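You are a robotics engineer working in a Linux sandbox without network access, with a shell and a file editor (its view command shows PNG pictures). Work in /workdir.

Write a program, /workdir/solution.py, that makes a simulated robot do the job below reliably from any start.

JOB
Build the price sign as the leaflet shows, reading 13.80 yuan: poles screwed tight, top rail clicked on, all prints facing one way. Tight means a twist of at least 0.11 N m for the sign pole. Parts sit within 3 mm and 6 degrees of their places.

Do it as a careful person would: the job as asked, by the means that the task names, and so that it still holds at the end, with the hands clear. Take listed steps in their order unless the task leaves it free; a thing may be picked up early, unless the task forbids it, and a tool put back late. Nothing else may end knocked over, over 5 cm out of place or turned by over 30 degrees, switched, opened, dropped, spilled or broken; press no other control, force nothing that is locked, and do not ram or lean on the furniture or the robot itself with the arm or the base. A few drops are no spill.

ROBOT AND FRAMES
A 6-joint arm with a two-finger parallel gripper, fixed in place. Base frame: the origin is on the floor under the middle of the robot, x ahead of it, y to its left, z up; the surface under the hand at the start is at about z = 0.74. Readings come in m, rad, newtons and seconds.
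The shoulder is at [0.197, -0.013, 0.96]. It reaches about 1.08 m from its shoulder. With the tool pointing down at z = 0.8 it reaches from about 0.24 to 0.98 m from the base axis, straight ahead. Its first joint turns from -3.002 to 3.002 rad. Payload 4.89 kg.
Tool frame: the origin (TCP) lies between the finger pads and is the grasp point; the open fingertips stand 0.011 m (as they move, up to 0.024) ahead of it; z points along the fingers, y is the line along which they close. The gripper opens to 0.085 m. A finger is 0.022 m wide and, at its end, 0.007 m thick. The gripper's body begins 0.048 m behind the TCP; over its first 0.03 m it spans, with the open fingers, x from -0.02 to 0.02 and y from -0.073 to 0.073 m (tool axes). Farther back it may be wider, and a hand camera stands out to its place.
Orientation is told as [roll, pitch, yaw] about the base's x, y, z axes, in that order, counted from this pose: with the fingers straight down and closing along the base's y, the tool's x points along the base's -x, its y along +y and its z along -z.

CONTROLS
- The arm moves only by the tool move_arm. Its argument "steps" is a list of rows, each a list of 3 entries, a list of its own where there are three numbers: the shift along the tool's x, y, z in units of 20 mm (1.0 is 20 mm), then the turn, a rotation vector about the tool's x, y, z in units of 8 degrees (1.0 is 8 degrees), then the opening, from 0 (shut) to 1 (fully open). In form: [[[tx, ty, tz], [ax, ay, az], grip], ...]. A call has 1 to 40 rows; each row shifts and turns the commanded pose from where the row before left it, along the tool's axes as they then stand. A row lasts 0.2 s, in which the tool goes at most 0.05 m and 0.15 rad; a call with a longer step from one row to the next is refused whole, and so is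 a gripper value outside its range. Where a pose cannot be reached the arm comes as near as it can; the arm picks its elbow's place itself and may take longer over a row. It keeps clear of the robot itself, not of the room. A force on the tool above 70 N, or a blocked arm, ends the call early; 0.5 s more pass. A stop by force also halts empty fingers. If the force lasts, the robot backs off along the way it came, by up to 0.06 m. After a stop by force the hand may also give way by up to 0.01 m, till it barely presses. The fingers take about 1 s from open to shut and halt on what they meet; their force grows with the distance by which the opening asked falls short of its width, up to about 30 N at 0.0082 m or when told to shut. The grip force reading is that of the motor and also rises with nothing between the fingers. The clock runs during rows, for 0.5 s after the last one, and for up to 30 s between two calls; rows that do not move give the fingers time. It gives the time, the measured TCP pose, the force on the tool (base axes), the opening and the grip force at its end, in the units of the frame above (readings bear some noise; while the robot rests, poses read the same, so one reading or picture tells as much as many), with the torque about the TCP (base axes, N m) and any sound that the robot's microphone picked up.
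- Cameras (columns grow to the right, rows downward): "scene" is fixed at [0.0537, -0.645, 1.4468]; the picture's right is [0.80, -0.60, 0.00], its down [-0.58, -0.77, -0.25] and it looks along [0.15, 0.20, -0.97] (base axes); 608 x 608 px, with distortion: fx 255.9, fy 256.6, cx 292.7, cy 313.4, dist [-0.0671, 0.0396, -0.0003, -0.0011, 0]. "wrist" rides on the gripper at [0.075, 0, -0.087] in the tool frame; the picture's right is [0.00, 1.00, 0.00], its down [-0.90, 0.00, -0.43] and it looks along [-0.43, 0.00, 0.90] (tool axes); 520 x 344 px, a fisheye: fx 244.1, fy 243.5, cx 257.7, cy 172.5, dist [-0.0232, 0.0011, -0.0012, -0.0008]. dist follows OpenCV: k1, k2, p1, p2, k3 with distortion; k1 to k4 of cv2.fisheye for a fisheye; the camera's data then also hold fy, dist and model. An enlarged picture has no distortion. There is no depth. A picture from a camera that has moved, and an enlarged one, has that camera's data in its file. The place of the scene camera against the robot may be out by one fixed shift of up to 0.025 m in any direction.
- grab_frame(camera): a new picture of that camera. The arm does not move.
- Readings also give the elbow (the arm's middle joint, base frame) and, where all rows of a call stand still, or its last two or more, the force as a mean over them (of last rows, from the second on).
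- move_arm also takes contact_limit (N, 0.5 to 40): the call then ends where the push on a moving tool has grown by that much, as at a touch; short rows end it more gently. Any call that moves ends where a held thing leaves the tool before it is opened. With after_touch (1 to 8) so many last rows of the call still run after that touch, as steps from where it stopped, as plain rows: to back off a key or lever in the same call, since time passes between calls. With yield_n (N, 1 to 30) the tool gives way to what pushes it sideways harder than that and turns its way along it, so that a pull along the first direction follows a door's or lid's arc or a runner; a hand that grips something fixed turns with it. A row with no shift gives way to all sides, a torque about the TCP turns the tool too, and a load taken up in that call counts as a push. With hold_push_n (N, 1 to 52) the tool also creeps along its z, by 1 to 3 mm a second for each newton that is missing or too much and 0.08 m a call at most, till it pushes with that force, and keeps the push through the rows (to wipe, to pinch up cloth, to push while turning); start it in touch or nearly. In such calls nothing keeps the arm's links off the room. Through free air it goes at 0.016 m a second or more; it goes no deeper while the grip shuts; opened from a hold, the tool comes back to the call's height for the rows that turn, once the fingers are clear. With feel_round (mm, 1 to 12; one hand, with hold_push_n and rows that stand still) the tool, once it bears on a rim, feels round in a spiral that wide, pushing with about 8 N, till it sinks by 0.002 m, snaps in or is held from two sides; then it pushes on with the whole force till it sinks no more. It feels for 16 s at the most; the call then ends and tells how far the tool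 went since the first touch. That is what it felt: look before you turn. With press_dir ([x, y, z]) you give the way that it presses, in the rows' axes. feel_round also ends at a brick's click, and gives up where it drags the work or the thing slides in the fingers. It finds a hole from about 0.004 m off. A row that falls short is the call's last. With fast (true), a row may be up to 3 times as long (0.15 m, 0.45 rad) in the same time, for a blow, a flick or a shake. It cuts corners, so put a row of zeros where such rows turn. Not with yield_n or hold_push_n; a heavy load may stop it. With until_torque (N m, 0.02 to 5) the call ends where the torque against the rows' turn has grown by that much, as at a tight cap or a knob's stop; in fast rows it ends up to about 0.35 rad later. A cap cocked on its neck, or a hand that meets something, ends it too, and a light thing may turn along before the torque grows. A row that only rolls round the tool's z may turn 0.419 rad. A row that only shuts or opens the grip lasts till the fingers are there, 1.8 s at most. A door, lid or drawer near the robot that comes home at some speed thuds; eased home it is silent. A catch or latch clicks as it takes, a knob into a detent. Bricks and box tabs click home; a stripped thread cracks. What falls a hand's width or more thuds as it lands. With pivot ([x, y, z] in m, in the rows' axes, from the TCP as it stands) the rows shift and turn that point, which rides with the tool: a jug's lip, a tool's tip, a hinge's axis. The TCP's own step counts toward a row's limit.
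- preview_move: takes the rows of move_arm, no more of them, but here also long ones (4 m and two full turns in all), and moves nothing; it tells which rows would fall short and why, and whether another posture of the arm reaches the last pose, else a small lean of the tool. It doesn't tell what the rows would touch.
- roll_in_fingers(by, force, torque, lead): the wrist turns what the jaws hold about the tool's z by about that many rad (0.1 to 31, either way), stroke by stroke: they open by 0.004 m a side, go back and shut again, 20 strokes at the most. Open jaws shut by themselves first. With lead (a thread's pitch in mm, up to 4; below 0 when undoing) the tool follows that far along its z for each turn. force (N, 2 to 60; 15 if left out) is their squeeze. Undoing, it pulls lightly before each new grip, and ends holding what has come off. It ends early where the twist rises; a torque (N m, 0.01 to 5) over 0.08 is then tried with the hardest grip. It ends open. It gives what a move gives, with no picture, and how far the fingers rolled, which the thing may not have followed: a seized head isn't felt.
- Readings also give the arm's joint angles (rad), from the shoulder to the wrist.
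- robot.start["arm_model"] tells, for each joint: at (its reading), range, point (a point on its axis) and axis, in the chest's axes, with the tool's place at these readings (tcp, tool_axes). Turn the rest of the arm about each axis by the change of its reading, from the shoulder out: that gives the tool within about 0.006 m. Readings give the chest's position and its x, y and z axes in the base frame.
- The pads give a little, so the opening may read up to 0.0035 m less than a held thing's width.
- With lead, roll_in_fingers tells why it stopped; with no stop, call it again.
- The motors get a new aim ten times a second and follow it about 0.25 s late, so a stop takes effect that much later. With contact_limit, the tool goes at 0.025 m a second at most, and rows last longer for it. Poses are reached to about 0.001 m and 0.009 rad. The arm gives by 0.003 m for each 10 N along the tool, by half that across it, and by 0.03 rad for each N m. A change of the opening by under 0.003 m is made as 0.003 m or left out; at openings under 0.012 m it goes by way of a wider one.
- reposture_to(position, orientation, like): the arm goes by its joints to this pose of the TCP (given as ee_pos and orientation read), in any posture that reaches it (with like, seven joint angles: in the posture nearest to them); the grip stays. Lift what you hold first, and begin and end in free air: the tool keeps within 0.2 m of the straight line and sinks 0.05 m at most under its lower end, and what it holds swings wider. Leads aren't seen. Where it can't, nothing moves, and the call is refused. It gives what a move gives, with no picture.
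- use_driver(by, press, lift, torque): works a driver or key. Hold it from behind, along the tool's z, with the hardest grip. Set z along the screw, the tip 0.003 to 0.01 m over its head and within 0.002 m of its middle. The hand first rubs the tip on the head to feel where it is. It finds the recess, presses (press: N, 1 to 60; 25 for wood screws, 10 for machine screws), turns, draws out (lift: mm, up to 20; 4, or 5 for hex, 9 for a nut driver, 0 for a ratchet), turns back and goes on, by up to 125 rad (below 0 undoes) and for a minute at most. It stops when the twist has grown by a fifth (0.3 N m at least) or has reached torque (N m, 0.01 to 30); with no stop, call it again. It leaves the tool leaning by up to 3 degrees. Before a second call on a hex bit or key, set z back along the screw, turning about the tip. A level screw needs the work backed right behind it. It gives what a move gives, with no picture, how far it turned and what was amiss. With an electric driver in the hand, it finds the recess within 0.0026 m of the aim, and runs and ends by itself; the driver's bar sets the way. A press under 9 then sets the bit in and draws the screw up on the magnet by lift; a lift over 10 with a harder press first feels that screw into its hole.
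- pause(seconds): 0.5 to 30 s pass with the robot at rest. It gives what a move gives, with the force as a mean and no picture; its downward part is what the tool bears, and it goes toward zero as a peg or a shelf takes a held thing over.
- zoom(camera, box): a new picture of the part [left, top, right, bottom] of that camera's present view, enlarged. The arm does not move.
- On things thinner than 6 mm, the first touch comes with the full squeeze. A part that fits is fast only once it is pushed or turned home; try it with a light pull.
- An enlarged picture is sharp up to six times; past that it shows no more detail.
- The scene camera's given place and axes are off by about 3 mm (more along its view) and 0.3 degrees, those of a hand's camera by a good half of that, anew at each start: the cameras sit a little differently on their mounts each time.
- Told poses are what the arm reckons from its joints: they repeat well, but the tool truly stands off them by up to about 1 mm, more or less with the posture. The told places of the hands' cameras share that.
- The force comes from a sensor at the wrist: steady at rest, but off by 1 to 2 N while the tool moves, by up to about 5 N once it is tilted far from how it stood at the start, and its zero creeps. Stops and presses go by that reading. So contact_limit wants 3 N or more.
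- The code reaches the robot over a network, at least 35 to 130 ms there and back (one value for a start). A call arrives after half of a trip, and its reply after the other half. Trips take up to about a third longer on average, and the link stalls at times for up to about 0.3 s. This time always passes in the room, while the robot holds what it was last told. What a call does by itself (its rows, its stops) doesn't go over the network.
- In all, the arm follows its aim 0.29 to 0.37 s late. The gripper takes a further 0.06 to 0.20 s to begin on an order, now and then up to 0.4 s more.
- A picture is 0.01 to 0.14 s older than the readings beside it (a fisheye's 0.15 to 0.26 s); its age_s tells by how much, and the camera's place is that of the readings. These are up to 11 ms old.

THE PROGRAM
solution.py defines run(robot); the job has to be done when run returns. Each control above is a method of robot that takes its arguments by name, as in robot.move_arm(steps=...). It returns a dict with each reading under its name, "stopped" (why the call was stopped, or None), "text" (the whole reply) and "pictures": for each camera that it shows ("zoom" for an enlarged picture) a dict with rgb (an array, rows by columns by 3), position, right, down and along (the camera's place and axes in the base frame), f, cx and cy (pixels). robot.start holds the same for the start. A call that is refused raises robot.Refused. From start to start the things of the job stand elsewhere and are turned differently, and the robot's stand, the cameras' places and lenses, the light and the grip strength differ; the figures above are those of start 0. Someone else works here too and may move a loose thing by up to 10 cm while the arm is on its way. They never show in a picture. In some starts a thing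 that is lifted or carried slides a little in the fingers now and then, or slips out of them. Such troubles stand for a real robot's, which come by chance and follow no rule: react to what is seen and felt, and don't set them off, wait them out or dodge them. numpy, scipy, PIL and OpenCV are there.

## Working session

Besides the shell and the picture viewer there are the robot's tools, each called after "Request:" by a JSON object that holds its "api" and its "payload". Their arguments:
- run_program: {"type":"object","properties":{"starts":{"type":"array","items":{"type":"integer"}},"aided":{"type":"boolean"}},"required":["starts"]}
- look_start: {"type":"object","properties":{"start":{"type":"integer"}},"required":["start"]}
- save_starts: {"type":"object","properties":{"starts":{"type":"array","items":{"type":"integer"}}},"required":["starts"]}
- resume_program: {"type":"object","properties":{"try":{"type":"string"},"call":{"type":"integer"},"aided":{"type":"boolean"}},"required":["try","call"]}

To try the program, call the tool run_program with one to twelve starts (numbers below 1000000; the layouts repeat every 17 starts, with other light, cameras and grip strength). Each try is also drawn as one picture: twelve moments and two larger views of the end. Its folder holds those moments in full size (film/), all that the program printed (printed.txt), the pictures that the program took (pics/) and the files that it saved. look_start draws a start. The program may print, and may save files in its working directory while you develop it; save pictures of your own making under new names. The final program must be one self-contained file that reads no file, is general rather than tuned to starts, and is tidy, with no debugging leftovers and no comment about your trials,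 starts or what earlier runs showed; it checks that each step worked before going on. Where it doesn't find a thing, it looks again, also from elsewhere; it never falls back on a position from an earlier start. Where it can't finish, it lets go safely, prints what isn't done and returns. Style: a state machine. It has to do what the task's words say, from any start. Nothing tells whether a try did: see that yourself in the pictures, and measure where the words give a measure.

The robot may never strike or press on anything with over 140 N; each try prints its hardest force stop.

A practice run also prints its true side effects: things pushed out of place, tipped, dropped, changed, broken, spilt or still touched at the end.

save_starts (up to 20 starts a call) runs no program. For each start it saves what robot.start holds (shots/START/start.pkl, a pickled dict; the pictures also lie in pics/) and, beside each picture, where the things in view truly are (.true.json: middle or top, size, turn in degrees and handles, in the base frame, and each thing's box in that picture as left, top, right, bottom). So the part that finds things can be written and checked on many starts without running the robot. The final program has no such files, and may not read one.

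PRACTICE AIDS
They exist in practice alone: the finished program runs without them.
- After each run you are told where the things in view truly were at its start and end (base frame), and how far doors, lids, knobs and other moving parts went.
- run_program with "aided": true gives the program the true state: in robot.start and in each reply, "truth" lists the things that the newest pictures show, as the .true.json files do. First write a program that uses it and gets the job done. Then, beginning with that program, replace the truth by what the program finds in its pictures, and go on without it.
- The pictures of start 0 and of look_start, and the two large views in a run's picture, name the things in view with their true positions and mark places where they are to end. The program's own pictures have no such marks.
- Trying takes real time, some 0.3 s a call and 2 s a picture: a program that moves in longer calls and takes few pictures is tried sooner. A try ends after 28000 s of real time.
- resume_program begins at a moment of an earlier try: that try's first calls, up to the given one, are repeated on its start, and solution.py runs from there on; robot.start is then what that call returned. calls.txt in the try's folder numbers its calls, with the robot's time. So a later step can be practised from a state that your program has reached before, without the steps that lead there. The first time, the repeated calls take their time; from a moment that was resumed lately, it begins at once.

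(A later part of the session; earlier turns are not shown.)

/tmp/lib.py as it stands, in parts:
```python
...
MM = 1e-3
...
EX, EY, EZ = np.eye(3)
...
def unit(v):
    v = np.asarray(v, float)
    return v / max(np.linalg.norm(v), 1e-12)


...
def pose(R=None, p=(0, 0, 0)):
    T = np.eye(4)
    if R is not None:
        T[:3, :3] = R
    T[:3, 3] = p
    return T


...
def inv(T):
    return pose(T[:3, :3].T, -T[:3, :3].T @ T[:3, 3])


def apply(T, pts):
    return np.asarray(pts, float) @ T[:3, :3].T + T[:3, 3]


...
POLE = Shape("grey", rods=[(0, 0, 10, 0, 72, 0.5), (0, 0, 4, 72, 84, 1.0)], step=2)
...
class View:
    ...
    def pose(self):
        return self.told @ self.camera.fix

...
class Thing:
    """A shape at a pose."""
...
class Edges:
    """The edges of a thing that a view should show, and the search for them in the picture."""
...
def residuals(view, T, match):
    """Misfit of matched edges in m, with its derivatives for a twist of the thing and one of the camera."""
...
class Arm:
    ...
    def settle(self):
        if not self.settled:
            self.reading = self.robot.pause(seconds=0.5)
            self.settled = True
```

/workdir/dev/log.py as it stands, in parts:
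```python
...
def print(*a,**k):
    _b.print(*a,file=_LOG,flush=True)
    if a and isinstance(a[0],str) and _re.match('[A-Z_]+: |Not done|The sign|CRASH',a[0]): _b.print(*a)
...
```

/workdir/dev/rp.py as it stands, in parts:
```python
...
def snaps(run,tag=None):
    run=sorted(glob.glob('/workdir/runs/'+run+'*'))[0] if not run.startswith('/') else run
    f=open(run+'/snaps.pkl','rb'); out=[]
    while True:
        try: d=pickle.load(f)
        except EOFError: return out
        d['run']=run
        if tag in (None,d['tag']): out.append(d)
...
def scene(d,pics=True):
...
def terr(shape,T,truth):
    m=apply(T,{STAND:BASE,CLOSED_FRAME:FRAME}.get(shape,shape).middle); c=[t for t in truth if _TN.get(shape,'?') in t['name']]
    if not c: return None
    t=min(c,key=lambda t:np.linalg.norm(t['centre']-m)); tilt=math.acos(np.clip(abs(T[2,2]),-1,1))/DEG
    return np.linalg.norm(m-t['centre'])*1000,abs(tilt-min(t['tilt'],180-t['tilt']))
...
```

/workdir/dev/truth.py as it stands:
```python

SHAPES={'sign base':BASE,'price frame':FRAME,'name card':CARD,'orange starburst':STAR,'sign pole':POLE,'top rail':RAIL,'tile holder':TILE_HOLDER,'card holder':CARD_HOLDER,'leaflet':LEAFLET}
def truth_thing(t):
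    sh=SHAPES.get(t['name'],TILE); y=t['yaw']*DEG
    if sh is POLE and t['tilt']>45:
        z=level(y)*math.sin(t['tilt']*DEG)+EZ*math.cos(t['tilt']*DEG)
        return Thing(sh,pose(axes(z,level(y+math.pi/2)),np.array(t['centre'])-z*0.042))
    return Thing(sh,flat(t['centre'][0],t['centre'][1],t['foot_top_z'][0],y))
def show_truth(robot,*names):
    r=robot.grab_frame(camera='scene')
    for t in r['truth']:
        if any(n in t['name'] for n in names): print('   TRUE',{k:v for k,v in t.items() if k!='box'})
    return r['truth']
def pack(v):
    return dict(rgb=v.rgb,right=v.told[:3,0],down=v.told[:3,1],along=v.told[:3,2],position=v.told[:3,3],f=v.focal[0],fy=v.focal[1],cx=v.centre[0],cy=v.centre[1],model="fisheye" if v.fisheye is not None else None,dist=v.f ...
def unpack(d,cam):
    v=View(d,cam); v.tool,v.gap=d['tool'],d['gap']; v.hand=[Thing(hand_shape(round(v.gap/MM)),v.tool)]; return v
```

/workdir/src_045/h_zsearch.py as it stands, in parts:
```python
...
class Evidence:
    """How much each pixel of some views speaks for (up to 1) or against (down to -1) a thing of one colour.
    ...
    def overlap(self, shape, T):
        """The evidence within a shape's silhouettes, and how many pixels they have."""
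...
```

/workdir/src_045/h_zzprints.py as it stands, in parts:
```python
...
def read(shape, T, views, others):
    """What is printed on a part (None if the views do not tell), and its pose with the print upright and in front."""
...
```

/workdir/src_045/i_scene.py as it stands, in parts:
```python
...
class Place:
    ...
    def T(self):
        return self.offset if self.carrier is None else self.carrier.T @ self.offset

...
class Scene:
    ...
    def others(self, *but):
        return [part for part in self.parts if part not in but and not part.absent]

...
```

```bash
cd /workdir && cat src/l_job.py
```

```text
# ---------------------------------------------------------------- the job

Step = collections.namedtuple("Step", "words part legend carrier place entry rest")
STEPS = [*(Step(f"screw on the {nth} pole", "pole", None, "base", (x, 0, 12), 12, 8)
           for nth, x in zip(("first", "second"), STUDS)),
         Step("set the frame on the poles", "frame", None, "base", (0, 0, 82), 14, 5),
         *(Step(f"put in the {glyph.replace('Y', 'yuan')} tile", "tile", glyph, "frame", (x, 0, 15.6), 40, 8)
           for glyph, x in zip(PRICE, SLOTS)),
         Step("click on the top rail", "top rail", None, "frame", (0, 0, 75.6), 8.4, 6),
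         Step("put in the name card", "name card", None, "frame", (-21.7, 0, 86.4), 13, 5),
         Step("put in the starburst", "starburst", None, "frame", (92, 0, 86.4), 20, 6)]
FRAME_STEP = STEPS[2]
State = enum.Enum("State", "SURVEY NEXT FIND PLAN CLEAR DRAG TAKE PLACE SCREW CLICK STRAIGHTEN CHECK REVIEW "
                           "RESEAT RECOVER GIVE_UP PARK END")


class Job:
    """The state machine. Each state is the method of that name, and gives the state that follows."""

    PATIENCE = 12
    TORQUE = 0.2

    def __init__(self, robot):
        self.robot, self.arm = robot, Arm(robot)
        self.scene = Scene(self.arm)
        self.hand = Hand(self.scene)
        self.todo, self.done, self.views = list(STEPS), {}, []
        self.troubles, self.misses, self.setbacks, self.shunned = 0, 0, 0, collections.Counter()
        self.part = self.goal = self.leg = None
        self.fastened = False

    def run(self):
        state = State.SURVEY
        while state is not State.END:
            try:
                state = getattr(self, state.name.lower())()
            except (Trouble, self.robot.Refused) as trouble:
                print(f"{state.name}: {trouble}")
                self.troubles += 1
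                if state in (State.GIVE_UP, State.PARK):
                    state = State.PARK if state is State.GIVE_UP else State.END
                else:
                    state = State.RECOVER if self.troubles <= self.PATIENCE else State.GIVE_UP

    def survey(self):
        """Find the table and everything on it; each new attempt adds pictures from other places."""
        scene = self.scene
        if scene.table is None:
            self.views = scene.glance()
        self.views += scene.overview(0.37 - 0.03 * min(self.troubles, 3), 20 * (self.troubles % 2))
        scene.table = Table(self.views, scene.inside)
        sharp = [view for view in self.views if view.fisheye is None]
        scene.discover(sharp)
        scene.calibrate(sharp)
        scene.locate(scene.named("base"))
        return State.NEXT

    def next(self):
        if not self.todo:
            return State.REVIEW
        step, base = self.todo[0], self.scene.named("base")
        if step is FRAME_STEP and base.shape is BASE:
            self.scene.parts = [part for part in self.scene.parts if part.shape is not POLE]
            base.shape = STAND
            base.T = max(twins(BASE, base.T), key=lambda T: T[:3, 1] @ (T[:3, 3] - self.arm.kin.origin))
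        if step.part == "name card":
            self.scene.parts = [part for part in self.scene.parts if part.shape is not RAIL]
            self.scene.named("frame").shape = CLOSED_FRAME
        self.goal, self.part, self.leg, self.troubles = self.goal_of(step), None, None, 0
        self.fastened = self.arm.clicked = False
        self.shunned.clear()
        return State.FIND

    def goal_of(self, step):
        return Place(self.scene.named(step.carrier), at(*step.place), step.entry, step.rest)

    def choose(self, step):
        """The part that a step calls for: the nearest of its kind, and of the tiles the one with the right print."""
        spare = [part for part in self.scene.parts if part.name == step.part and part not in self.done.values()]
        spare.sort(key=lambda part: np.linalg.norm(part.middle - self.goal.carrier.middle))
        for unread in [None] + (spare if step.legend else []):
            if unread is not None and unread.legend is None:
                self.scene.decipher(unread)
            for part in spare:
                if step.legend in (None, part.legend):
                    return part
        for tile in spare:
            tile.legend = None
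        raise Trouble(f"no tile reads {step.legend}")

    def error(self, part, goal):
        """How far a part is from its goal: sideways, in height, and in angle."""
        off = apply(inv(goal.T), part.middle) - part.shape.middle
        if part.shape is POLE:
            angle = misplaced(POLE, part.T, goal.T)[1]
        else:
            angle = min(apart(T, goal.T)[1] for T in twins(part.shape, part.T))
        return math.hypot(off[0], off[1]), abs(off[2]), angle

    def sits(self, part, goal):
        aside, high, angle = self.error(part, goal)
        return math.hypot(aside, high) < 3 * MM and angle < 6 * DEG

    def find(self):
        if self.part is None or self.part.name != self.todo[0].part:
            self.part = self.choose(self.todo[0])
        self.scene.locate(self.part)
        aside, high, angle = self.error(self.part, self.goal)
        needs_fastening = self.part.shape in (POLE, RAIL)
        if self.sits(self.part, self.goal) and (self.fastened or not needs_fastening):
            return self.finish()
        if needs_fastening and aside < 5 * MM and high < 9 * MM and angle < 8 * DEG:
            return State.SCREW if self.part.shape is POLE else State.CLICK
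        play = 12 * MM if self.todo[0] is FRAME_STEP else 6.5 * MM
        if not needs_fastening and max(aside, high) < play and angle < 20 * DEG and self.shunned[State.STRAIGHTEN] < 2:
            return State.STRAIGHTEN
        return State.GIVE_UP if self.scene.laden(self.part) else State.PLAN

    def way_for(self, part):
        """The next leg for the step's part towards its goal, or for any other part towards a bare spot."""
        scene, hand, obstacles = self.scene, self.hand, self.scene.obstacles(part)
        goals = [self.goal]
        if part.name != self.todo[0].part:
            goals = [place for place in rests(scene, part, obstacles)
                     if place.T[2, 2] > 0.9 and np.linalg.norm(place.T[:3, 3] - part.T[:3, 3]) > 0.1]
        if hand.part is None:
            here = holds(obstacles, grasps_of(part.shape), twins(part.shape, part.T), hand.LIFT)
            return next_leg(scene, part, goals, here, self.shunned)
        for rough in sorted({hand.grasp.rough, hand.grasp.rough or self.misses >= 2}, reverse=True):
            hand.grasp = Grasp(inv(self.arm.load.T), hand.grasp.width, 0, rough)
            leg = next_leg(scene, part, goals, {hand.grasp: None}, self.shunned)
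            if leg is not None:
                return leg
        return None

    def plan(self):
        """Choose the next leg. The starburst is printed on both faces, so once it has fallen either may be its front."""
        self.troubles += 0.5
        if self.troubles > self.PATIENCE:
            return State.GIVE_UP
        frame = self.done.get(FRAME_STEP)
        if frame is not None and frame.T[2, 2] < math.cos(4 * DEG) and not self.sits(frame, self.goal_of(FRAME_STEP)):
            return State.RESEAT
        self.leg = self.way_for(self.part)
        if self.leg is None and self.hand.part is None and self.part.shape is STAR and self.part.on is None:
            self.part.T = flipped(STAR, self.part.T, EZ)
            self.leg = self.way_for(self.part)
        if self.leg is not None:
            return State.TAKE if self.hand.part is None else State.PLACE
        if self.hand.part is None:
            return State.CLEAR
        self.hand.set_aside()
        return State.FIND

    def clear(self):
        """No grip will do where the part lies. If the loose frame or rail is what hinders, move that first."""
        for other in self.scene.others(self.part):
            if other.shape in (FRAME, RAIL) and other not in self.done.values():
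                other.absent = True
                hinders = self.way_for(self.part) is not None
                other.absent = False
                if hinders:
                    self.part = other
                    self.scene.locate(other)
                    return State.PLAN
        return State.DRAG

    def drag(self):
        """Draw the part into the open, each time by another way."""
        ways = list(itertools.islice(drags(self.scene.obstacles(self.part), self.scene.table, self.part), 3))
        if not ways:
            raise Trouble(f"the {self.part.name} cannot be got at")
        self.hand.drag(self.part, *ways[self.shunned[State.DRAG] % len(ways)])
        self.shunned[State.DRAG] += 1
        return State.FIND

    def take(self):
        self.misses, carrier = 0, self.part.on
        self.hand.grip(self.part, self.leg[0])
        if carrier is not None and carrier.on is not None:
            self.hand.ease_out(carrier)
        self.hand.lift()
        if self.hand.grasp.rough:
            self.hand.inspect()
        return State.PLACE

    def place(self):
        _, place, hold = self.leg
        self.hand.seat(place.at(hold.T))
        if place is self.goal and self.part.shape is RAIL:
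            return State.CLICK
        self.hand.let_go(hold.opening, place.carrier)
        if place is not self.goal:
            return State.FIND
        return State.SCREW if self.part.shape is POLE else State.CHECK

    def top_hold(self):
        """The best hold from straight above on the part where it stands."""
        part, obstacles = self.part, self.scene.obstacles(self.part)
        upright = [grasp for grasp in grasps_of(part.shape) if grasp.G[2, 2] < -0.99 and not grasp.rough]
        found = holds(obstacles, upright, twins(part.shape, part.T), 0.02)
        if not found:
            raise Trouble(f"the {part.name} cannot be reached from above")
        return min(found.values(), key=lambda hold: hold.cost + self.shunned[hold.grasp])

    def screw(self):
        """Screw the pole down till it is tight; if it bound before it was down, undo it a little first."""
        part = self.part
        part.T = shifted(self.goal.T, self.error(part, self.goal)[1] * EZ)
        part.on = self.goal.carrier
        self.hand.approach(part, self.top_hold())
        if self.fastened:
            self.arm.unscrew()
        self.fastened = any(self.arm.screw(self.TORQUE) for _ in range(3))
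        self.hand.withdraw()
        if not self.fastened:
            raise Trouble("the pole does not get tight")
        return State.CHECK

    def click(self):
        hand = self.hand
        if hand.part is None:
            hand.grip(self.part, self.top_hold())
        self.fastened = hand.click()
        hand.let_go(hand.grasp.width + 0.012, self.goal.carrier)
        return State.CHECK

    def straighten(self):
        """The part is in its place, but askew: grip it where it should be and press it down."""
        self.shunned[State.STRAIGHTEN] += 1
        self.scene.shift(self.part, shifted(self.goal.T, self.error(self.part, self.goal)[1] * EZ))
        hold = self.top_hold()
        self.hand.grip(self.part, hold, look=False)
        self.arm.press(6)
        self.hand.let_go(hold.opening, self.goal.carrier)
        return State.CHECK

    def check(self):
        part = self.part
        self.scene.shift(part, self.goal.T)
        self.scene.locate(part)
        if not self.sits(part, self.goal):
            raise Trouble(f"the {part.name} does not sit in its place")
        if part.shape is RAIL and not self.fastened:
            raise Trouble("the top rail did not click")
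        return self.finish()

    def finish(self):
        step = self.todo.pop(0)
        self.part.on, self.done[step] = self.goal.carrier, self.part
        self.part = self.goal = None
        print(f"Done: {step.words}.")
        return State.NEXT

    def review(self):
        """Look at the whole sign from the front. A card or starburst that is out of place is put in again."""
        scene = self.scene
        parts = [scene.named(name) for name in ("base", "frame", "starburst", "name card")]
        views = scene.look(parts, (60, 25), 0.02)
        seen = {part: scene.settle(part, views) for part in parts}
        for step, part in [(step, part) for step, part in self.done.items() if part in scene.parts]:
            goal = self.goal_of(step)
            if part.shape is TILE:
                good = read(TILE, goal.T, views, scene.others(part))[0] in (None, step.legend)
            else:
                if not (seen[part] and self.sits(part, goal)):
                    scene.locate(part)
                good = self.sits(part, goal)
            if not good:
                self.todo.append(step)
                del self.done[step]
        if not self.todo:
            print("The sign is built.")
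            return State.PARK
        self.setbacks += 1
        return State.NEXT if self.setbacks < 4 and all(step in STEPS[-2:] for step in self.todo) else State.GIVE_UP

    def reseat(self):
        """The frame has been knocked askew on the poles: put down what is in the hand and go back to that step."""
        if self.hand.part is not None:
            self.hand.set_aside()
            self.scene.locate(self.part)
        del self.done[FRAME_STEP]
        self.todo.insert(0, FRAME_STEP)
        self.setbacks += 1
        return State.NEXT if self.setbacks < 4 else State.GIVE_UP

    def recover(self):
        """Get clear, see what has become of the part and its carrier, and take the step up again from there."""
        hand, scene = self.hand, self.scene
        if self.leg is not None:
            self.shunned[self.leg[-1].grasp] += 0.5
        self.leg, self.misses = None, self.misses + 1
        hand.withdraw()
        if self.goal is None:
            return State.REVIEW if self.done else State.SURVEY
        if hand.part is not None:
            try:
                hand.inspect()
            except Trouble:
                hand.withdraw()
                if hand.part is not None:
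                    hand.set_aside()
        if self.part is not None and self.part.absent and hand.part is None:
            scene.locate(self.part)
        scene.locate(self.goal.carrier)
        return State.FIND if hand.part is None else State.PLAN

    def give_up(self):
        print("Not done: " + ("; ".join(step.words for step in self.todo) or "the last look at the sign") + ".")
        self.hand.withdraw()
        if self.hand.part is not None:
            self.hand.set_aside()
        return State.PARK

    def park(self):
        """Leave the hand open, well above everything."""
        arm, scene = self.arm, self.scene
        if scene.table is not None:
            spots = scene.bare_spots(0.25, arm.aim[:3, 3])[:1]
            scene.go(q for spot in spots for q in scene.eyes.stances(scene.obstacles(), spot[None], 0.45, 0))
        if self.hand.part is None:
            arm.grip(arm.WIDEST)
        return State.END


def run(robot):
    Job(robot).run()
```

```bash
cd /workdir && cat src/k_hand.py; cat dev/log.py dev/rp.py; cat dev/lg
```

```text
# ---------------------------------------------------------------- taking and placing

class Hand:
    """Picks parts up and puts them in place, under the eye of the wrist camera.

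    While the fingers are among things, way_out is the pose to draw back to and opening the one that has room there.
    """

    LIFT = 0.045

    def __init__(self, scene):
        self.scene, self.arm, self.eyes = scene, scene.arm, scene.eyes
        self.part, self.grasp = None, None
        self.way_out, self.opening = None, Arm.WIDEST
        self.unladen = self.arm.force

    def come_to(self, T):
        obstacles = self.scene.obstacles()
        q = obstacles.posture(T)
        if q is None or not self.scene.go([q], obstacles):
            raise Trouble("there is no clear way to where the hand should go")

    def approach(self, part, hold, look=True):
        """Bring the open fingers round a part, looking once more on the way."""
        arm, G = self.arm, hold.grasp.G
        part.T = hold.T
        arm.grip(hold.opening)
        self.come_to(part.T @ G @ pose(p=-Hold.BACK * EZ))
        if look:
            view = self.eyes.close(part.corners, 0.012)
            give = np.array([1.2 * MM, 1.2 * MM, 0.5 * MM, DEG, DEG, 1.5 * DEG])
            fit = Fit(part.shape, part.T, [view], give, pose(None, part.middle), self.scene.others(part), 4 * MM)
            if not trusted(fit):
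                raise Trouble(f"the {part.name} is no longer where it was")
            self.scene.shift(part, fit.T)
            self.unladen = arm.force
        self.way_out, self.opening = arm.aim, hold.opening
        arm.move(part.T @ G @ pose(p=-0.03 * EZ))
        if not arm.line(part.T @ G, 0.005, contact_limit=7) and apart(arm.aim, part.T @ G)[0] > 2.5 * MM:
            raise Trouble(f"the fingers met something on the way to the {part.name}")

    def grip(self, part, hold, look=True):
        arm = self.arm
        self.approach(part, hold, look)
        arm.grip(0)
        self.part, self.grasp = part, hold.grasp
        if not self.holding or arm.gap > hold.grasp.width + 3 * MM:
            self.part = None
            raise Trouble(f"the fingers did not close on the {part.name}")
        arm.load = Thing(part.shape, inv(arm.aim) @ part.T)
        part.on, part.absent = None, True

    @property
    def holding(self):
        return self.part is not None and self.arm.gap > max(1.5 * MM, self.grasp.width - 5 * MM)

    def ease_out(self, carrier):
        """Raise the held part a little, and put it back if the weight tells that its carrier comes along."""
        arm, start = self.arm, self.arm.aim
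        arm.move(shifted(start, 0.005 * EZ), 0.002)
        arm.settle()
        if (self.unladen - arm.force)[2] > (1.9 if self.part.shape is RAIL else 1.2):
            arm.move(start, 0.002)
            self.let_go(self.opening, carrier)
            raise Trouble(f"the {carrier.name} comes up with the part")

    def lift(self):
        """Raise the held part, on a slant if something hangs over it."""
        arm, obstacles = self.arm, self.scene.obstacles()

        def room(way):
            end = shifted(arm.aim, way)
            return obstacles.sweep(arm.aim, end, arm.gap, arm.load) if obstacles.straight(arm.aim, end) else -1.0

        way = self.LIFT * EZ
        if room(way) < -MM:
            ways = [way] + [way + r * level(k * math.pi / 4) for r in (0.015, 0.035) for k in range(8)]
            way = max(ways, key=lambda w: min(room(w), 3 * MM) - 0.04 * np.linalg.norm(w[:2]))
        self.way_out = shifted(arm.aim, way)
        arm.move(self.way_out, 0.008)
        self.way_out = None

    def inspect(self, more=()):
        """See how the part sits in the fingers; more is a set of points to be had in the same picture."""
        arm, load, others = self.arm, self.arm.load, self.scene.others()
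        corners = apply(arm.aim @ load.T, load.shape.corners)

        def fitted(view, slide, swing, give, askew=0.5):
            pads = view.tool @ at(0, 0, 12)
            down = -pads[2, :3] * (1, 0, 1)
            move = pose(turn(EY * swing * DEG), (down * slide[0] + np.cross(down, EY) * slide[1]) * MM)
            give = (give * MM, 0.4 * MM, give * MM, askew * DEG, 2 * give * DEG, askew * DEG)
            guess, reach = pads @ move @ inv(pads) @ view.tool @ load.T, max(5 * MM, askew * DEG * load.shape.radius)
            return Fit(load.shape, guess, [view], give, pads, others, reach)

        for margin, slides, swings in ((0.015, ((0, 0), (7, 0), (14, 0), (3, 6), (3, -6)), (0, 9, -9, 20, -20)),
                                       (0.05, ((0, 0), (10, 0)), (32, -32, 46, -46, 60, -60, 75, -75, 90, -90))):
            view = self.eyes.close(np.vstack([corners, *more]), margin)
            view.load = []
            fit = fitted(view, (0, 0), 0, 1.5)
            if fit.share < 0.85 or fit.firm < 0.75:
                fits = [fitted(view, slide, swing, 4) for slide in slides for swing in swings]
                fits += [fitted(view, (0, 0), 0, 2, askew) for askew in (3, 6) if not trusted(fit)]
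                fit = max([fit] + fits, key=lambda f: (f.merit + f.firm + 0.12 * (f is fit)) * min(1, f.count / 20))
            if trusted(fit):
                load.T = inv(view.tool) @ fit.T
                view.load = [Thing(load.shape, fit.T)]
                return view
        raise Trouble(f"the {self.part.name} is not in the fingers as it should be")

    def tool_for(self, T, up=0.0):
        return shifted(T, up * EZ) @ inv(self.arm.load.T)

    def peek(self, place, up):
        """The tool pose near the hover from which the camera sees most of the carrier round the place."""
        arm, obstacles, hover, carrier = self.arm, self.scene.obstacles(), self.tool_for(place.T, up), place.carrier
        pts = apply(carrier.T, carrier.shape.samples[0])
        pts = pts[np.linalg.norm(pts - place.T[:3, 3], axis=1) < max(0.05, self.part.shape.radius)]
        best, lens = (-np.inf, hover), self.eyes.lens
        for r, a in [(0, 0)] + list(itertools.product((0.03, 0.055), np.arange(8) * math.pi / 4)):
            tool = shifted(hover, r * level(a + heading(hover[:3, 1])))
            way = obstacles.straight(hover, tool)
            if way and (r == 0 or min(obstacles.arm(way[-1]), obstacles.sweep(hover, tool, arm.gap, arm.load)) > 4 * MM):
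                eye = tool @ self.eyes.mount
                screens = [Thing(hand_shape(round(arm.gap / MM)), tool), Thing(arm.load.shape, tool @ arm.load.T), carrier]
                seen = ~hidden(eye[:3, 3], pts, screens) & lens.within(lens.pixels(apply(inv(eye), pts)))
                best = max(best, (math.sqrt(seen.mean()) - 2 * r, tool), key=lambda b: b[0])
        return best[1], pts

    def line_up(self, place):
        """Hold the part over its place, a little aside if it would hide it, and see both in one picture."""
        carrier, up = place.carrier, place.entry + 0.014
        if carrier is None:
            self.arm.move(self.tool_for(place.T, up))
            self.inspect()
            return
        tool, pts = self.peek(place, up)
        self.arm.move(tool)
        view = self.inspect([pts])
        give = np.array([MM, MM, 0.5 * MM, 0.3 * DEG, 0.3 * DEG, 0.5 * DEG])
        fit = Fit(carrier.shape, carrier.T, [view], give, pose(None, carrier.middle), self.scene.others(carrier), 4 * MM)
        if trusted(fit) or (fit.firm > 0.5 and fit.count > 30 and apart(fit.T, carrier.T)[0] < 1.2 * MM):
            self.scene.shift(carrier, fit.T)
        elif fit.expected > 25:
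            raise Trouble(f"the {carrier.name} is no longer where it was")

    def height(self, place):
        return float((self.arm.pose @ self.arm.load.T)[2, 3] - place.T[2, 3])

    def lower(self, place):
        """Let the held part down; where it stays on a rim, press, then feel round. True once it stands on the bottom."""
        arm = self.arm
        for way in ({}, {"feel_round": 3}, None):
            touched = not arm.line(shifted(arm.aim, -(self.height(place) + place.rest) * EZ), 0.002, contact_limit=4)
            if self.height(place) < place.rest or place.carrier is None or way is None:
                return place.carrier is None or touched and self.height(place) < place.rest
            arm.press(8, **way)

    def seat(self, place):
        """Bring the held part to a place and into it."""
        arm = self.arm
        self.come_to(self.tool_for(place.T, place.entry + 0.03))
        for _ in range(3):
            self.line_up(place)
            slid, swung = apart(inv(arm.load.T), self.grasp.G)
            if slid > 6 * MM or swung > 12 * DEG:
                raise Trouble(f"the {self.part.name} has shifted in the fingers")
            self.way_out = self.tool_for(place.T, place.entry + 0.02)
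            arm.move(self.tool_for(place.T, place.entry + 0.012))
            arm.move(self.tool_for(place.T, place.entry + 0.005), 0.004)
            if self.lower(place):
                return
            arm.move(shifted(arm.aim, (place.entry + 0.012 - self.height(place)) * EZ), 0.005)
        raise Trouble(f"the {self.part.name} does not go into its place")

    def drag(self, part, hold, way):
        """Draw a part along a way with the shut fingertips on top of it."""
        arm, tool = self.arm, part.T @ hold.grasp.G
        arm.grip(0)
        self.come_to(tool @ pose(p=-Hold.BACK * EZ))
        self.way_out, self.opening = arm.aim, 0
        arm.move(shifted(tool, 0.01 * EZ), 0.01)
        arm.line(shifted(tool, -0.004 * EZ), 0.002, contact_limit=4)
        arm.press(6, way)
        part.T, part.on, self.way_out = shifted(part.T, way), None, shifted(self.way_out, way)
        self.withdraw()

    def click(self):
        """Press the held part down, harder and harder. True once it has clicked."""
        for force in (20, 35, 52):
            if not self.arm.clicked:
                self.arm.press(force)
        return self.arm.clicked

    def let_go(self, opening, on=None):
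        """Open the fingers and draw them back."""
        arm, part = self.arm, self.part
        self.scene.shift(part, arm.aim @ arm.load.T)
        part.on, part.absent = on, False
        self.part = arm.load = None
        self.way_out, self.opening = arm.aim @ pose(p=-Hold.BACK * EZ), opening
        self.withdraw()

    def withdraw(self):
        """Get the hand out from among the things, with the part if it holds one."""
        arm, way_out = self.arm, self.way_out
        if self.part is not None and not self.holding:
            part, T = self.part, arm.aim @ arm.load.T
            part.T = shifted(T, min(0.0, 0.012 - lowest(part.shape, T)) * EZ)
            self.part = arm.load = None
        elif self.part is None and way_out is not None:
            arm.grip(self.opening)
        self.way_out = None
        if way_out is not None:
            arm.move(way_out, 0.01)

    def set_aside(self):
        """Lay the held part down on a bare spot by touch, however it sits in the fingers."""
        arm, part = self.arm, self.part
        obstacles, high = self.scene.obstacles(), 2 * part.shape.radius + 0.03
        tools = (pose(turn(EZ * k * math.pi / 3) @ arm.aim[:3, :3], spot + high * EZ)
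                 for spot in self.scene.bare_spots(part.shape.radius + 0.08, arm.aim[:3, 3])[:12] for k in (0, 1, -1, 2, -2, 3))
        ways = (obstacles.straight(T, shifted(T, (0.02 - high) * EZ)) for T in tools)
        if self.scene.go((way[0] for way in ways if way), obstacles):
            high = arm.aim[2, 3] - TABLE
        arm.line(shifted(arm.aim, (0.02 - high) * EZ), 0.005, contact_limit=5)
        self.let_go(min(Arm.WIDEST, arm.gap + 0.02))
        part.absent = True

import re as _re, builtins as _b, time as _t, pickle as _pk, traceback as _tb
_LOG=open('log.txt','w'); _T0=_t.time()
def print(*a,**k):
    _b.print(*a,file=_LOG,flush=True)
    if a and isinstance(a[0],str) and _re.match('[A-Z_]+: |Not done|The sign|CRASH',a[0]): _b.print(*a)
np.set_printoptions(precision=1,suppress=True,linewidth=200)
_TRUTH=[]
class Logged:
    def __init__(self,robot):
        self._r=robot; self.start=robot.start; self.Refused=robot.Refused; self.n=0; self.last=robot.start
    def __getattr__(self,name):
        if name.startswith('_'): raise AttributeError(name)
        f=getattr(self._r,name)
        def call(**k):
            self.n+=1
            try: r=f(**k)
            except self.Refused as e: print('  refused',name,str(e)[:200]); raise
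            self.n+=0; self.last=r if 't' in r else self.last
            if name in('zoom','grab_frame'): _TRUTH[:]=r.get('truth',[])
            if name in('zoom','grab_frame'): print(f'  [{self.n}]',name,k)
            elif name!='preview_move':
                keep=[l for l in r['text'].split('\n') if not _re.match('joint|elbow|chest|orient|mean force|ft_torque|grasp_force',l)]
                print(f'  [{self.n}]',name,{a:(len(b) if a=='steps' else b) for a,b in k.items() if a!='press_dir'},'; '.join(keep).replace('; the commanded pose',';cp')[:430])
            return r
        return call
_NF=[0]
def save_fit(fit,tag=''):
    ims=[]
    for v,m in list(zip(fit.views,fit.matches))[:3]:
        im=np.ascontiguousarray(v.rgb).copy()
        if len(m[0]):
            r,_,_,sc=residuals(v,fit.T,m); uv=v.project(apply(fit.T,m[0]))
            for p,w,e,s,kd in zip(uv,m[3],r,sc,m[4]):
                c=((0,255,0) if kd==0 else (0,255,255)) if (w>0 and abs(e)<0.45*MM+0.8/s) else (255,0,255)
                cv2.circle(im,tuple(int(a) for a in np.round(np.clip(p,-1e3,1e3)*16)),18,c,-1,cv2.LINE_AA,4)
        ims.append(cv2.resize(im,(520,520)))
    _NF[0]+=1; cv2.imwrite(f'f{_NF[0]:03d}.jpg',np.hstack(ims)[...,::-1]); return _NF[0]
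SHAPE_NAMES={globals()[n]:n for n in 'CLOSED_FRAME BASE STAND POLE FRAME TILE RAIL CARD STAR TILE_HOLDER CARD_HOLDER LEAFLET'.split()}
_trusted=trusted
_TN={BASE:'sign base',STAND:'sign base',FRAME:'price frame',CLOSED_FRAME:'price frame',CARD:'name card',STAR:'starburst',POLE:'pole',RAIL:'top rail',TILE:' tile'}
def true_of(shape,T,truth):
    m=apply(T,{STAND:BASE,CLOSED_FRAME:FRAME}.get(shape,shape).middle)
    c=[t for t in truth if _TN.get(shape,'?') in t['name']]
    if not c: return ''
    t=min(c,key=lambda t:np.linalg.norm(t['centre']-m)); e=(m-t['centre'])@T[:3,:3]*1000
    return 'ERR%s %s tilt %.0f/%s'%('!' if np.linalg.norm(e)>3.5 else '',e,math.acos(np.clip(T[2,2],-1,1))/DEG,t['tilt'])
def trusted(fit):
    import sys
    ok=_trusted(fit); d=untwist(inv(fit.guess)@fit.T)
    print('      fit',save_fit(fit),sys._getframe(1).f_code.co_name,SHAPE_NAMES[fit.shape],'OK' if ok else 'BAD','%.2f %.2f'%(fit.share,fit.firm),fit.count,d[:3]*1000,d[3:]/DEG,true_of(fit.shape,fit.T,_TRUTH)); return ok
_SNAP=open('snaps.pkl','wb'); _VIEWS=[]
_view=Eyes._view
def _v(self,picture):
    v=_view(self,picture); v.call=self.robot.n; v.truth=list(_TRUTH); _VIEWS[:]=_VIEWS[-3:]+[v]; return v
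Eyes._view=_v
def _snap(cls,name):
    f=getattr(cls,name)
    def g(self,*a):
        sc=self if cls is Scene else self.scene; arm=sc.arm; ix=lambda p:sc.parts.index(p) if p in sc.parts else None
        pl=lambda p:p and (ix(p.carrier),p.offset,p.entry,p.rest)
        d=dict(tag=name,nf=_NF[0]+1,call=arm.robot.n,parts=[(p.name,SHAPE_NAMES[p.shape],p.T,ix(p.on),p.legend,p.absent,pl(p.home)) for p in sc.parts],
               fix=sc.eyes.camera.fix,tint=sc.eyes.camera.tint,mount=sc.eyes.mount,table=(sc.table.T,sc.table.half,sc.table.walls),aim=arm.aim,gap=arm.gap,
               load=arm.load and (SHAPE_NAMES[arm.load.shape],arm.load.T),part=ix(a[0] if cls is Scene else self.part),goal=pl(getattr(self,'goal',None)))
        try: return f(self,*a)
        finally:
            vs=a[1] if cls is Scene else [v for v in _VIEWS if v.call>d['call']]
            d['views']=[(v.call,v.tool,v.gap,[(SHAPE_NAMES[t.shape],t.T) for t in v.load],v.truth) for v in vs]
            _pk.dump(d,_SNAP); _SNAP.flush()
    setattr(cls,name,g)
for _c,_n in ((Scene,'settle'),(Scene,'guesses'),(Hand,'inspect'),(Job,'plan')): _snap(_c,_n)
def _wrap(cls,name,show):
    f=getattr(cls,name)
    def g(self,*a,**k):
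        r=f(self,*a,**k); s=show(self,r,*a)
        if s: print('    ',name,s)
        return r
    setattr(cls,name,g)
_wrap(Hand,'height',lambda s,r,p:'%.1f off %s'%(r*1000,untwist(inv(p.T)@s.arm.pose@s.arm.load.T)[:2]*1000))
_wrap(Job,'error',lambda s,r,p,g:r[0]<0.03 and '%s %.1f %.1f %.1f°'%(p.name,r[0]*1000,r[1]*1000,r[2]/DEG))
_wrap(Job,'plan',lambda s,r:s.leg and '%s rough=%s w=%.0f open=%s goal=%s carrier=%s z=%s p=%s'%(s.part.name,s.leg[2].grasp.rough,s.leg[2].grasp.width*1000,[round(h.opening*1000) for h in (s.leg[0],s.leg[2]) if h],s.leg[1] is s.goal,s.leg[1].carrier and s.leg[1].carrier.name,s.leg[2].grasp.G[:3,2],s.leg[2].grasp.G[:3,3]*1000))
_wrap(Scene,'discover',lambda s,r,v:' '.join('%s(%.0f,%.0f)'%(p.name,*(p.middle[:2]*1000)) for p in s.parts if p.on is None))
_wrap(Scene,'guesses',lambda s,r,p,*a:p.name+' '+' '.join(str(np.round(apply(T,p.shape.middle)*1000).astype(int)) for T in r))
_wrap(Hand,'drag',lambda s,r,p,h,w:'%s z=%s way %s'%(p.name,(h.T@h.grasp.G)[:3,2],w*1000))
_read=read
def read(shape,T,views,others):
    r=_read(shape,T,views,others); print('      read',r[0],'' if r[1] is T else 'FLIPPED'); return r
_calibrate=calibrate
def calibrate(v):
    r=_calibrate(v); print('     cal %.2f'%r,untwist(v[0].camera.fix)*1000); return r
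def _state(name):
    f=getattr(Job,name)
    def g(self):
        print('==',name,'call',self.robot.n,'t %.0f'%self.robot.last['t'],'real %.0f'%(_t.time()-_T0)); return f(self)
    setattr(Job,name,g)
for _s in State:
    if _s is not State.END: _state(_s.name.lower())
def run(robot):
    job=Job(Logged(robot))
    if 'prepare' in globals(): prepare(job)
    try: job.run()
    except Exception: print('CRASH '+_tb.format_exc())
exec(open('/workdir/dev/lib.py').read())
import os
np.set_printoptions(precision=2,suppress=True,linewidth=200)
KIN=Kinematics(pickle.load(open('/workdir/shots/18/start.pkl','rb')))
_LENS=pickle.load(open('/workdir/shots/18/start.pkl','rb'))['pictures']['wrist']
SN={globals()[n]:n for n in 'CLOSED_FRAME BASE STAND POLE FRAME TILE RAIL CARD STAR TILE_HOLDER CARD_HOLDER LEAFLET'.split()}
def snaps(run,tag=None):
    run=sorted(glob.glob('/workdir/runs/'+run+'*'))[0] if not run.startswith('/') else run
    f=open(run+'/snaps.pkl','rb'); out=[]
    while True:
        try: d=pickle.load(f)
        except EOFError: return out
        d['run']=run
        if tag in (None,d['tag']): out.append(d)
@functools.lru_cache(None)
def _pics(run):
    calls=[int(m) for m in re.findall(r'\[(\d+)\] (?:zoom|grab_frame)',open(run+'/log.txt').read())]
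    fs=sorted((f for f in glob.glob(run+'/pics/*.png') if not os.path.basename(f).startswith('000')),key=lambda f:int(os.path.basename(f).split('_')[0]))
    return dict(zip(calls,fs))
def picfile(run,call): return _pics(run)[call]
class FakeArm(Arm):
    def __init__(s): pass
    gap=0; pose=property(lambda s:s.aim)
def scene(d,pics=True):
    sc=Scene.__new__(Scene); G=globals()
    sc.parts=[Part(n,G[s],T.copy()) for n,s,T,*_ in d['parts']]
    pl=lambda p:p and Place(None if p[0] is None else sc.parts[p[0]],p[1],p[2]/MM,p[3]/MM)
    for p,(n,s,T,on,leg,ab,home) in zip(sc.parts,d['parts']): p.on=None if on is None else sc.parts[on]; p.legend=leg; p.absent=ab; p.home=pl(home)
    t=sc.table=Table.__new__(Table); t.T,t.half,t.walls=d['table']
    a=sc.arm=FakeArm(); a.kin=KIN; a.aim=d['aim']; a.gap=a.opening=d['gap']; a.load=d['load'] and Thing(G[d['load'][0]],d['load'][1])
    e=sc.eyes=Eyes.__new__(Eyes); e.arm=a; e.camera=Camera(); e.camera.fix=d['fix']; e.camera.tint=d['tint']; e.mount=d['mount']; e.lens=View(_LENS,e.camera)
    sc.views=[]; sc.truth=[]
    for call,tool,gap,load,truth in d['views'] if pics else ():
        v=View(loadpic(picfile(d['run'],call)),e.camera); v.tool,v.gap=tool,gap
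        v.hand=[Thing(hand_shape(round(gap/MM)),tool)]; v.load=[Thing(G[s],T) for s,T in load]; sc.views.append(v); sc.truth=truth or sc.truth
    sc.goal=pl(d['goal']); sc.part=None if d['part'] is None else sc.parts[d['part']]
    return sc
_TN={BASE:'sign base',STAND:'sign base',FRAME:'price frame',CLOSED_FRAME:'price frame',CARD:'name card',STAR:'starburst',POLE:'pole',RAIL:'top rail',TILE:' tile',TILE_HOLDER:'tile holder',CARD_HOLDER:'card holder'}
def terr(shape,T,truth):
    m=apply(T,{STAND:BASE,CLOSED_FRAME:FRAME}.get(shape,shape).middle); c=[t for t in truth if _TN.get(shape,'?') in t['name']]
    if not c: return None
    t=min(c,key=lambda t:np.linalg.norm(t['centre']-m)); tilt=math.acos(np.clip(abs(T[2,2]),-1,1))/DEG
    return np.linalg.norm(m-t['centre'])*1000,abs(tilt-min(t['tilt'],180-t['tilt']))
def why(ob,g,T,lift):
    tool=T@g.G; before=shifted(tool,-0.045*tool[:3,2]); q=ob.posture(tool)
    if tool[2,2]>-0.25: return 'flat'
    if q is None: return 'reach' if KIN.joints(tool) is None else 'posture'
    ways=ob.straight(before,tool),ob.straight(tool,shifted(tool,lift*EZ))
    if None in ways: return 'straight'
    if min(ob.arm(q) for q in (ways[0][0],q,ways[1][-1]))<0.006: return 'links'
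    if ob.hand(tool,g.width)<0.0004: return 'hand'
    return 'open' if Hold(ob,g,T,lift).cost is None else 'OK'
#!/bin/bash
# condensed log: drop plain moves/pictures
f=$(ls -d /workdir/runs/$1* | head -1)/log.txt
grep -v -E "^  \[[0-9]+\] (zoom|pause|grab_frame)|== next|hold_push_n': 2\}" $f | grep -v -P "^  \[[0-9]+\] move_arm \{'steps': [0-9]+\} t:.*finger_gap: [0-9.-]+$" | sed -E "s/ee_pos: //; s/ft_force: /F/; s/finger_gap: /gap /; s/move_arm \{'steps': /mv{/; s/'//g; s/stopped in row ([0-9]+): the force on the tool changed by as much as was asked.*/TOUCH \1/; s/the tool went since the first touch:/went/; s/contact_limit: /cl/; s/hold_push_n: /push/; s/ t: [0-9.]+;//; s/ real [0-9]+//; s/^ +/ /; s/  +/ /g" | uniq | cut -c1-${2:-250}
```

```bash
cd /workdir && ls runs | tail -40; dev/lg 046_start92 200 | head -70; cat dev/clean.py; cat dev/reg.py; nproc
```

```text
041_start115
041_start116
041_start117
041_start118
041_start119
041_start120
041_start121
041_start122
041_start123
043_start114
044_start120
044_start67
044_start68
044_start69
044_start70
044_start71
044_start72
044_start73
044_start74
044_start75
044_start76
044_start77
045_start77
045_start78
045_start79
045_start80
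045_start81
045_start82
046_start83
046_start84
046_start85
046_start86
046_start87
046_start88
046_start89
046_start90
046_start91
046_start92
046_start93
046_start94
== survey call 0 t 0
 discover leaflet(465,839) tile holder(181,489) card holder(781,517) frame(769,621) top rail(866,385) base(507,585) pole(833,666) pole(827,644)
 cal 0.98 [-0.6 -0.2 1.6 1.5 2.7 -2.6]
 fit 1 calibrate TILE_HOLDER OK 0.72 0.62 512 [-0.9 1.6 -0.7] [-0. 0.1 0.1] 
 fit 2 calibrate CARD_HOLDER OK 0.56 0.65 332 [ 0.9 -1.8 -0.7] [-0. 0.1 0.1] 
 fit 3 calibrate FRAME OK 0.95 0.85 569 [ 0. 0.1 -4.3] [-0.3 -0.1 0.1] ERR [-1.3 1.3 1.2] tilt 1/0
 fit 4 calibrate RAIL OK 0.75 0.71 295 [-1.5 -6.5 0.5] [-4. 0.3 -0.1] ERR! [-1. -4.3 1.3] tilt 91/90
 fit 5 calibrate BASE OK 0.91 0.84 412 [-1.2 0.1 -2.4] [-0.1 -0. -0.5] ERR [ 0.9 -1.1 0.6] tilt 0/0
 fit 6 calibrate POLE OK 0.71 0.70 74 [-0.8 2.7 1.5] [7.1 0.9 0. ] ERR! [-1. -4.1 -0.3] tilt 85/90
 fit 7 calibrate POLE OK 0.54 0.68 39 [ 0.9 0.2 -0.2] [ 0. -1.4 0. ] ERR! [ -7.6 -19. 31.8] tilt 8/90
 fit 8 settle BASE OK 0.99 0.84 236 [-1.4 0.2 -1.3] [ 0.1 -0.3 0.1] ERR [-0.6 -1. -0.6] tilt 0/0
== find call 57 t 107
 guesses pole [804 646 748] [808 646 776] [790 647 757]
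 fit 9 settle POLE OK 0.64 0.62 36 [ 3.8 -0.1 4.5] [-0.7 1.2 0.1] ERR! [-21.7 1.5 30. ] tilt 90/90
== plan call 65 t 118
== clear call 65 t 118
 fit 10 settle FRAME OK 0.85 0.86 426 [ 0.9 -0.1 -1. ] [-0. -0.3 0.1] ERR [-0.6 1.2 0.2] tilt 0/0
== plan call 73 t 142
 plan frame rough=False w=16 open=[34, 34] goal=False carrier=None z=[ 0.3 0. -1. ] p=[-31.9 0.6 53.6]
== take call 73 t 142
 fit 11 approach FRAME OK 0.85 0.85 193 [ 0.6 -0.8 -0.3] [ 0. -0.1 -0. ] ERR [ 0.1 0.4 -0.3] tilt 0/0
 [80] mv{6, cl7} [0.7391, 0.6219, 0.7935]; F[-0.6, 0.0, 1.4]; gap 0.0345
== place call 82 t 167
 [84] mv{40} [0.0637, 0.7248, 0.8378]; F[-0.2, 0.1, 1.4]; gap 0.0; heard: thud; stopped in row 40: the held thing left the tool;cp is now the measured one
PLACE: the part slipped out of the fingers
== recover call 84 t 176
 guesses frame [ 72 723 783] [ 70 723 786] [ 60 724 775] [ 85 722 765] [ 85 719 763]
 fit 12 settle FRAME OK 0.92 0.86 550 [-0.7 0.1 -1.1] [-0.5 -0.1 -0.2] ERR [1.1 1.5 0.2] tilt 0/0
 fit 13 settle BASE OK 0.87 0.74 209 [ 0. -0. -0.4] [-0. -0. 0.] ERR [-0.6 -1. -1. ] tilt 0/0
== find call 112 t 213
 guesses pole 
 fit 14 settle POLE BAD 0.18 0.17 38 [-0.8 0.2 -0.8] [-0.8 1. -0. ] ERR! [-21.7 2.5 -32.2] tilt 89/90
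 guesses pole 
 guesses pole [293 746 748] [408 345 755] [406 336 756]
 fit 15 settle POLE OK 0.90 0.73 81 [ 0.4 -6.4 -1.7] [-0. 0.6 -0.1] ERR! [-398.4 23.1 -97.8] tilt 90/90
== plan call 168 t 288
== clear call 168 t 288
== drag call 168 t 288
DRAG: the pole cannot be got at
== recover call 168 t 288
 fit 16 settle BASE OK 1.00 0.96 375 [ 0.5 -0.5 0.1] [-0.1 0.4 -0.1] ERR [ 0. -1.5 -1. ] tilt 0/0
== find call 176 t 314
 fit 17 settle POLE OK 0.86 0.73 77 [ 0.1 -1.5 -1.9] [ 0.2 -0. -0. ] ERR! [-399.2 -27.9 108.2] tilt 90/90
== plan call 184 t 323
== clear call 184 t 323
== drag call 184 t 323
DRAG: the pole cannot be got at
== recover call 184 t 323
 fit 18 settle BASE OK 1.00 0.95 307 [-0.2 0.1 0.1] [-0.3 -0.3 0.1] ERR [-0.2 -1.3 -0.9] tilt 0/0
== find call 192 t 348
 fit 19 settle POLE OK 0.93 0.81 79 [-2. 3.2 1.1] [-0.1 -0. 0. ] ERR! [-400.6 30. -106.6] tilt 90/90
== plan call 200 t 362
== clear call 200 t 362
== drag call 200 t 362
DRAG: the pole cannot be got at
== recover call 200 t 362
 fit 20 settle BASE OK 0.98 0.92 354 [ 0.7 -0.1 0.4] [ 0.4 0.3 -0.1] ERR [ 0.6 -1.4 -0.5] tilt 0/0
== find call 208 t 387
 fit 21 settle POLE OK 0.91 0.74 83 [0.6 1.1 1.8] [1.3 0.2 0. ] ERR! [-399. 24.6 -108.6] tilt 89/90
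== plan call 216 t 401
== clear call 216 t 401
== drag call 216 t 401
DRAG: the pole cannot be got at
== recover call 216 t 401
 fit 22 settle BASE OK 0.98 0.88 302 [-0.3 1.2 -0.4] [-0.4 -0.2 0. ] ERR [ 0.2 -0.1 -0.9] tilt 1/0
== find call 224 t 425
 fit 23 settle POLE OK 0.92 0.77 76 [-1.7 -2.6 -6.2] [-0. 0.3 -0. ] ERR! [-400.8 -29.5 100.6] tilt 90/90
== plan call 232 t 436
== clear call 232 t 436
== drag call 232 t 436
exec(open('/workdir/dev/rp.py').read())
class Replay:
    def __init__(s,run,n,discover=True):
        s.run='/workdir/runs/'+run; start=pickle.load(open(f'/workdir/shots/{n}/start.pkl','rb'))
        rb=type('R',(),dict(start=start,Refused=Exception))(); s.arm=Arm(rb); s.sc=sc=Scene(s.arm)
        s.calls=[int(l.split()[0]) for l in open(s.run+'/calls.txt') if 'zoom' in l or 'grab' in l]
        s.ids=sorted(int(os.path.basename(f).split('_')[0]) for f in glob.glob(s.run+'/pics/*.png') if not os.path.basename(f).startswith('000'))
        k=next(i for i in range(3,30) if s.calls[i+1]-s.calls[i]==3 and s.calls[i+2]-s.calls[i+1]==3)
        vs=[s.view(i,0.085) for i in s.ids[:k]]; sc.table=Table(vs,sc.inside); s.sharp=vs[3:]
        print('cal',calibrate([s.view(i,g) for i,g in zip(s.ids[k:k+3],(0.085,0.045,0.012))]))
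        if discover: sc.discover(s.sharp)
    def view(s,i,gap):
        e=s.sc.eyes; v=View(loadpic(glob.glob(f'{s.run}/pics/{i:03d}_*.png')[0]),e.camera)
        v.tool,v.gap=v.told@inv(e.mount),gap; v.hand=[Thing(hand_shape(round(gap/MM)),v.tool)]; return v
import sys
src=open('/workdir/dev/lib.py').read().replace('/workdir/src/','/workdir/'+sys.argv[1]+'/').replace('/tmp/all.py','/tmp/all_'+sys.argv[1]+'.py')
exec(open('/workdir/dev/rp.py').read().replace("open('/workdir/dev/lib.py').read()","src"))
cv2.setNumThreads(1); out={}
for run in sorted(glob.glob('/workdir/runs/03[45]_*')):
    for i,d in enumerate(snaps(run,'settle')):
        s=d['parts'][d['part']][1]
        if s not in('RAIL','FRAME','POLE','CARD','STAR','CLOSED_FRAME') or (s=='FRAME' and i%3) or i>140: continue
        try: sc=scene(d); p=sc.part; t0=time.time(); ok=sc.settle(p,sc.views)
        except Exception as e: print('exc',run,i,repr(e)); continue
        e=terr(p.shape,p.T,sc.truth); m=p.middle; c=[t for t in sc.truth if _TN[p.shape] in t['name']]
        yaw=abs(wrap(heading(p.T[:3,0])-min(c,key=lambda t:np.linalg.norm(t['centre']-m))['yaw']*DEG))/DEG if c else 0
        out[run[-11:],i]=(s,ok,e,yaw,time.time()-t0)
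    pickle.dump(out,open('/tmp/reg_'+sys.argv[1]+'.pkl','wb'))
print('done')
2
```

```bash
cd /workdir && cat dev/lib.py | head -40; cat > dev/x6.py <<'EOF'
import sys
exec(open('/workdir/dev/rp.py').read())
cv2.setNumThreads(1)
def feats(fit):
    whole=sum(int(np.sum(Edges(Thing(fit.shape,fit.T),v).kind==0)) for v in fit.views)
    per=[]
    for v,m in zip(fit.views,fit.matches):
        r,_,_,sc=residuals(v,fit.T,m); near=(m[3]>0)&(np.abs(r)<0.45*MM+0.8/sc)&(m[4]==0)
        eye=apply(inv(fit.T),v.pose[:3,3]); side=unit(np.cross(EZ,eye)); s=m[0]@side
        per.append((int(np.sum(near&(s>9*MM))),int(np.sum(near&(s<-9*MM))),int(np.sum(near&(m[0][:,2]>71*MM))),int(np.sum(near&(m[0][:,2]<1*MM)&(np.abs(s)<9*MM)))))
    return whole,per
last=[]
_tr=trusted
def trusted(fit):
    last[:]=[fit]; return _tr(fit)
out=[]
runs=[r for r in sorted(glob.glob('/workdir/runs/0[34]*')) if os.path.exists(r+'/snaps.pkl') and int(os.path.basename(r)[:3])>=int(sys.argv[1]) and int(os.path.basename(r)[:3])<=int(sys.argv[2])]
for run in runs:
    try: ss=snaps(run,'settle')
    except Exception as e: print(run,repr(e)); continue
    for i,d in enumerate(ss):
        if d['parts'][d['part']][1]!='POLE': continue
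        try: sc=scene(d); p=sc.part; on=p.on is not None; ok=sc.settle(p,sc.views)
        except Exception as e: print('exc',run,i,repr(e)); continue
        fit=last[0]; e=terr(POLE,fit.T,sc.truth); whole,per=feats(fit)
        ev=Evidence(sc.views,'grey',sc.others(p),sc.table,-3); filled=np.divide(*ev.overlap(POLE,fit.T))
        print(os.path.basename(run),d['nf'],'on' if on else '--',ok,'err',e and '%.1f %.0f'%e,'sh %.2f firm %.2f n %d/%d whole %.2f fill %.2f up %.1f'%(fit.share,fit.firm,fit.count,whole,fit.count/max(whole,1),filled,fit.T[2,2]),per,flush=True)
EOF
(python dev/x6.py 44 46 > /tmp/p1.txt 2>&1 &) ; timeout 500 python dev/x6.py 37 43 > /tmp/p2.txt 2>&1; wc -l /tmp/p1.txt /tmp/p2.txt
```

```text
import pickle,glob,time,sys,json
from PIL import Image
exec(compile(''.join(open(f).read() for f in sorted(glob.glob('/workdir/src/[a-z]_*.py')))+open('/workdir/dev/truth.py').read(),'/tmp/all.py','exec'))
open('/tmp/all.py','w').write(''.join(open(f).read() for f in sorted(glob.glob('/workdir/src/[a-z]_*.py'))))
np.set_printoptions(precision=2,suppress=True,linewidth=200)
def mkview(rgb,told,focal,centre,cam):
    return View(dict(rgb=rgb,right=told[:3,0],down=told[:3,1],along=told[:3,2],position=told[:3,3],f=focal[0],fy=focal[1],cx=centre[0],cy=centre[1]),cam)
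def loadpic(f):
    f=f[:-4] if f.endswith('.png') else f
    d=json.load(open(f+'.json')); d={k:(np.array(v) if isinstance(v,list) else v) for k,v in d.items()}
    d['rgb']=np.array(Image.open(f+'.png').convert('RGB')); return d
def draw_fit(fit,k,gain=1.0,up=1):
    v=fit.views[k]; m=fit.matches[k]
    im=cv2.resize(np.clip(v.rgb*float(gain),0,255).astype(np.uint8),None,fx=up,fy=up,interpolation=cv2.INTER_CUBIC)
    if len(m[0]):
        r,_,_,sc=residuals(v,fit.T,m); uv=v.project(apply(fit.T,m[0]))
        for p,w,e,s,kd in zip(uv,m[3],r,sc,m[4]):
            c=((0,255,0) if kd==0 else (0,255,255)) if (w>0 and abs(e)<0.45*MM+0.8/s) else (255,0,255)
            cv2.circle(im,tuple(np.round(((p+0.5)*up-0.5)*16).astype(int)),16,c,-1,cv2.LINE_AA,4)
    return im
def draw_thing(im,v,th,c=(0,255,0)):
    e=Edges(th,v)
    for p in v.project(apply(th.T,e.local)): cv2.circle(im,tuple(np.round(p*16).astype(int)),14,c,-1,cv2.LINE_AA,4)
    return im
def grid(ims,cols,size,f='/workdir/pics/m.png',labels=None):
    ims=[cv2.resize(i,(size,int(i.shape[0]*size/i.shape[1])),interpolation=cv2.INTER_AREA) for i in ims]
    H=max(i.shape[0] for i in ims); W=np.zeros((H*((len(ims)+cols-1)//cols),cols*size,3),np.uint8)
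    for k,i in enumerate(ims):
        if labels: cv2.putText(i,str(labels[k]),(3,14),0,0.45,(255,255,0),1,cv2.LINE_AA)
        W[k//cols*H:k//cols*H+i.shape[0],k%cols*size:(k%cols+1)*size]=i
    Image.fromarray(W).save(f)
class Data:
    def __init__(s,run):
        s.run=run; s.tr,vs,s.inside,fv,close=pickle.load(open(run+'/log.pkl','rb')); s.cam=Camera()
        s.views=[unpack(d,s.cam) for d in vs]; s.table=Table(s.views,s.inside)
        s.fv=[unpack(d,s.cam) for d in fv]; s.close={k:[unpack(d,s.cam) for d in v] for k,v in close.items()}
        s.things={k:truth_thing(t) for k,t in s.tr.items()}
RUNS=sorted(glob.glob('/workdir/runs/02[01]_*'))
def scene_of(r):
    d=Data(r); calibrate(d.fv); sc=Scene.__new__(Scene); sc.table=d.table; shp=dict(INVENTORY); shp.update({'tile':TILE,'name card':CARD,'starburst':STAR})
  33 /tmp/p1.txt
  33 /tmp/p2.txt
  66 total
```

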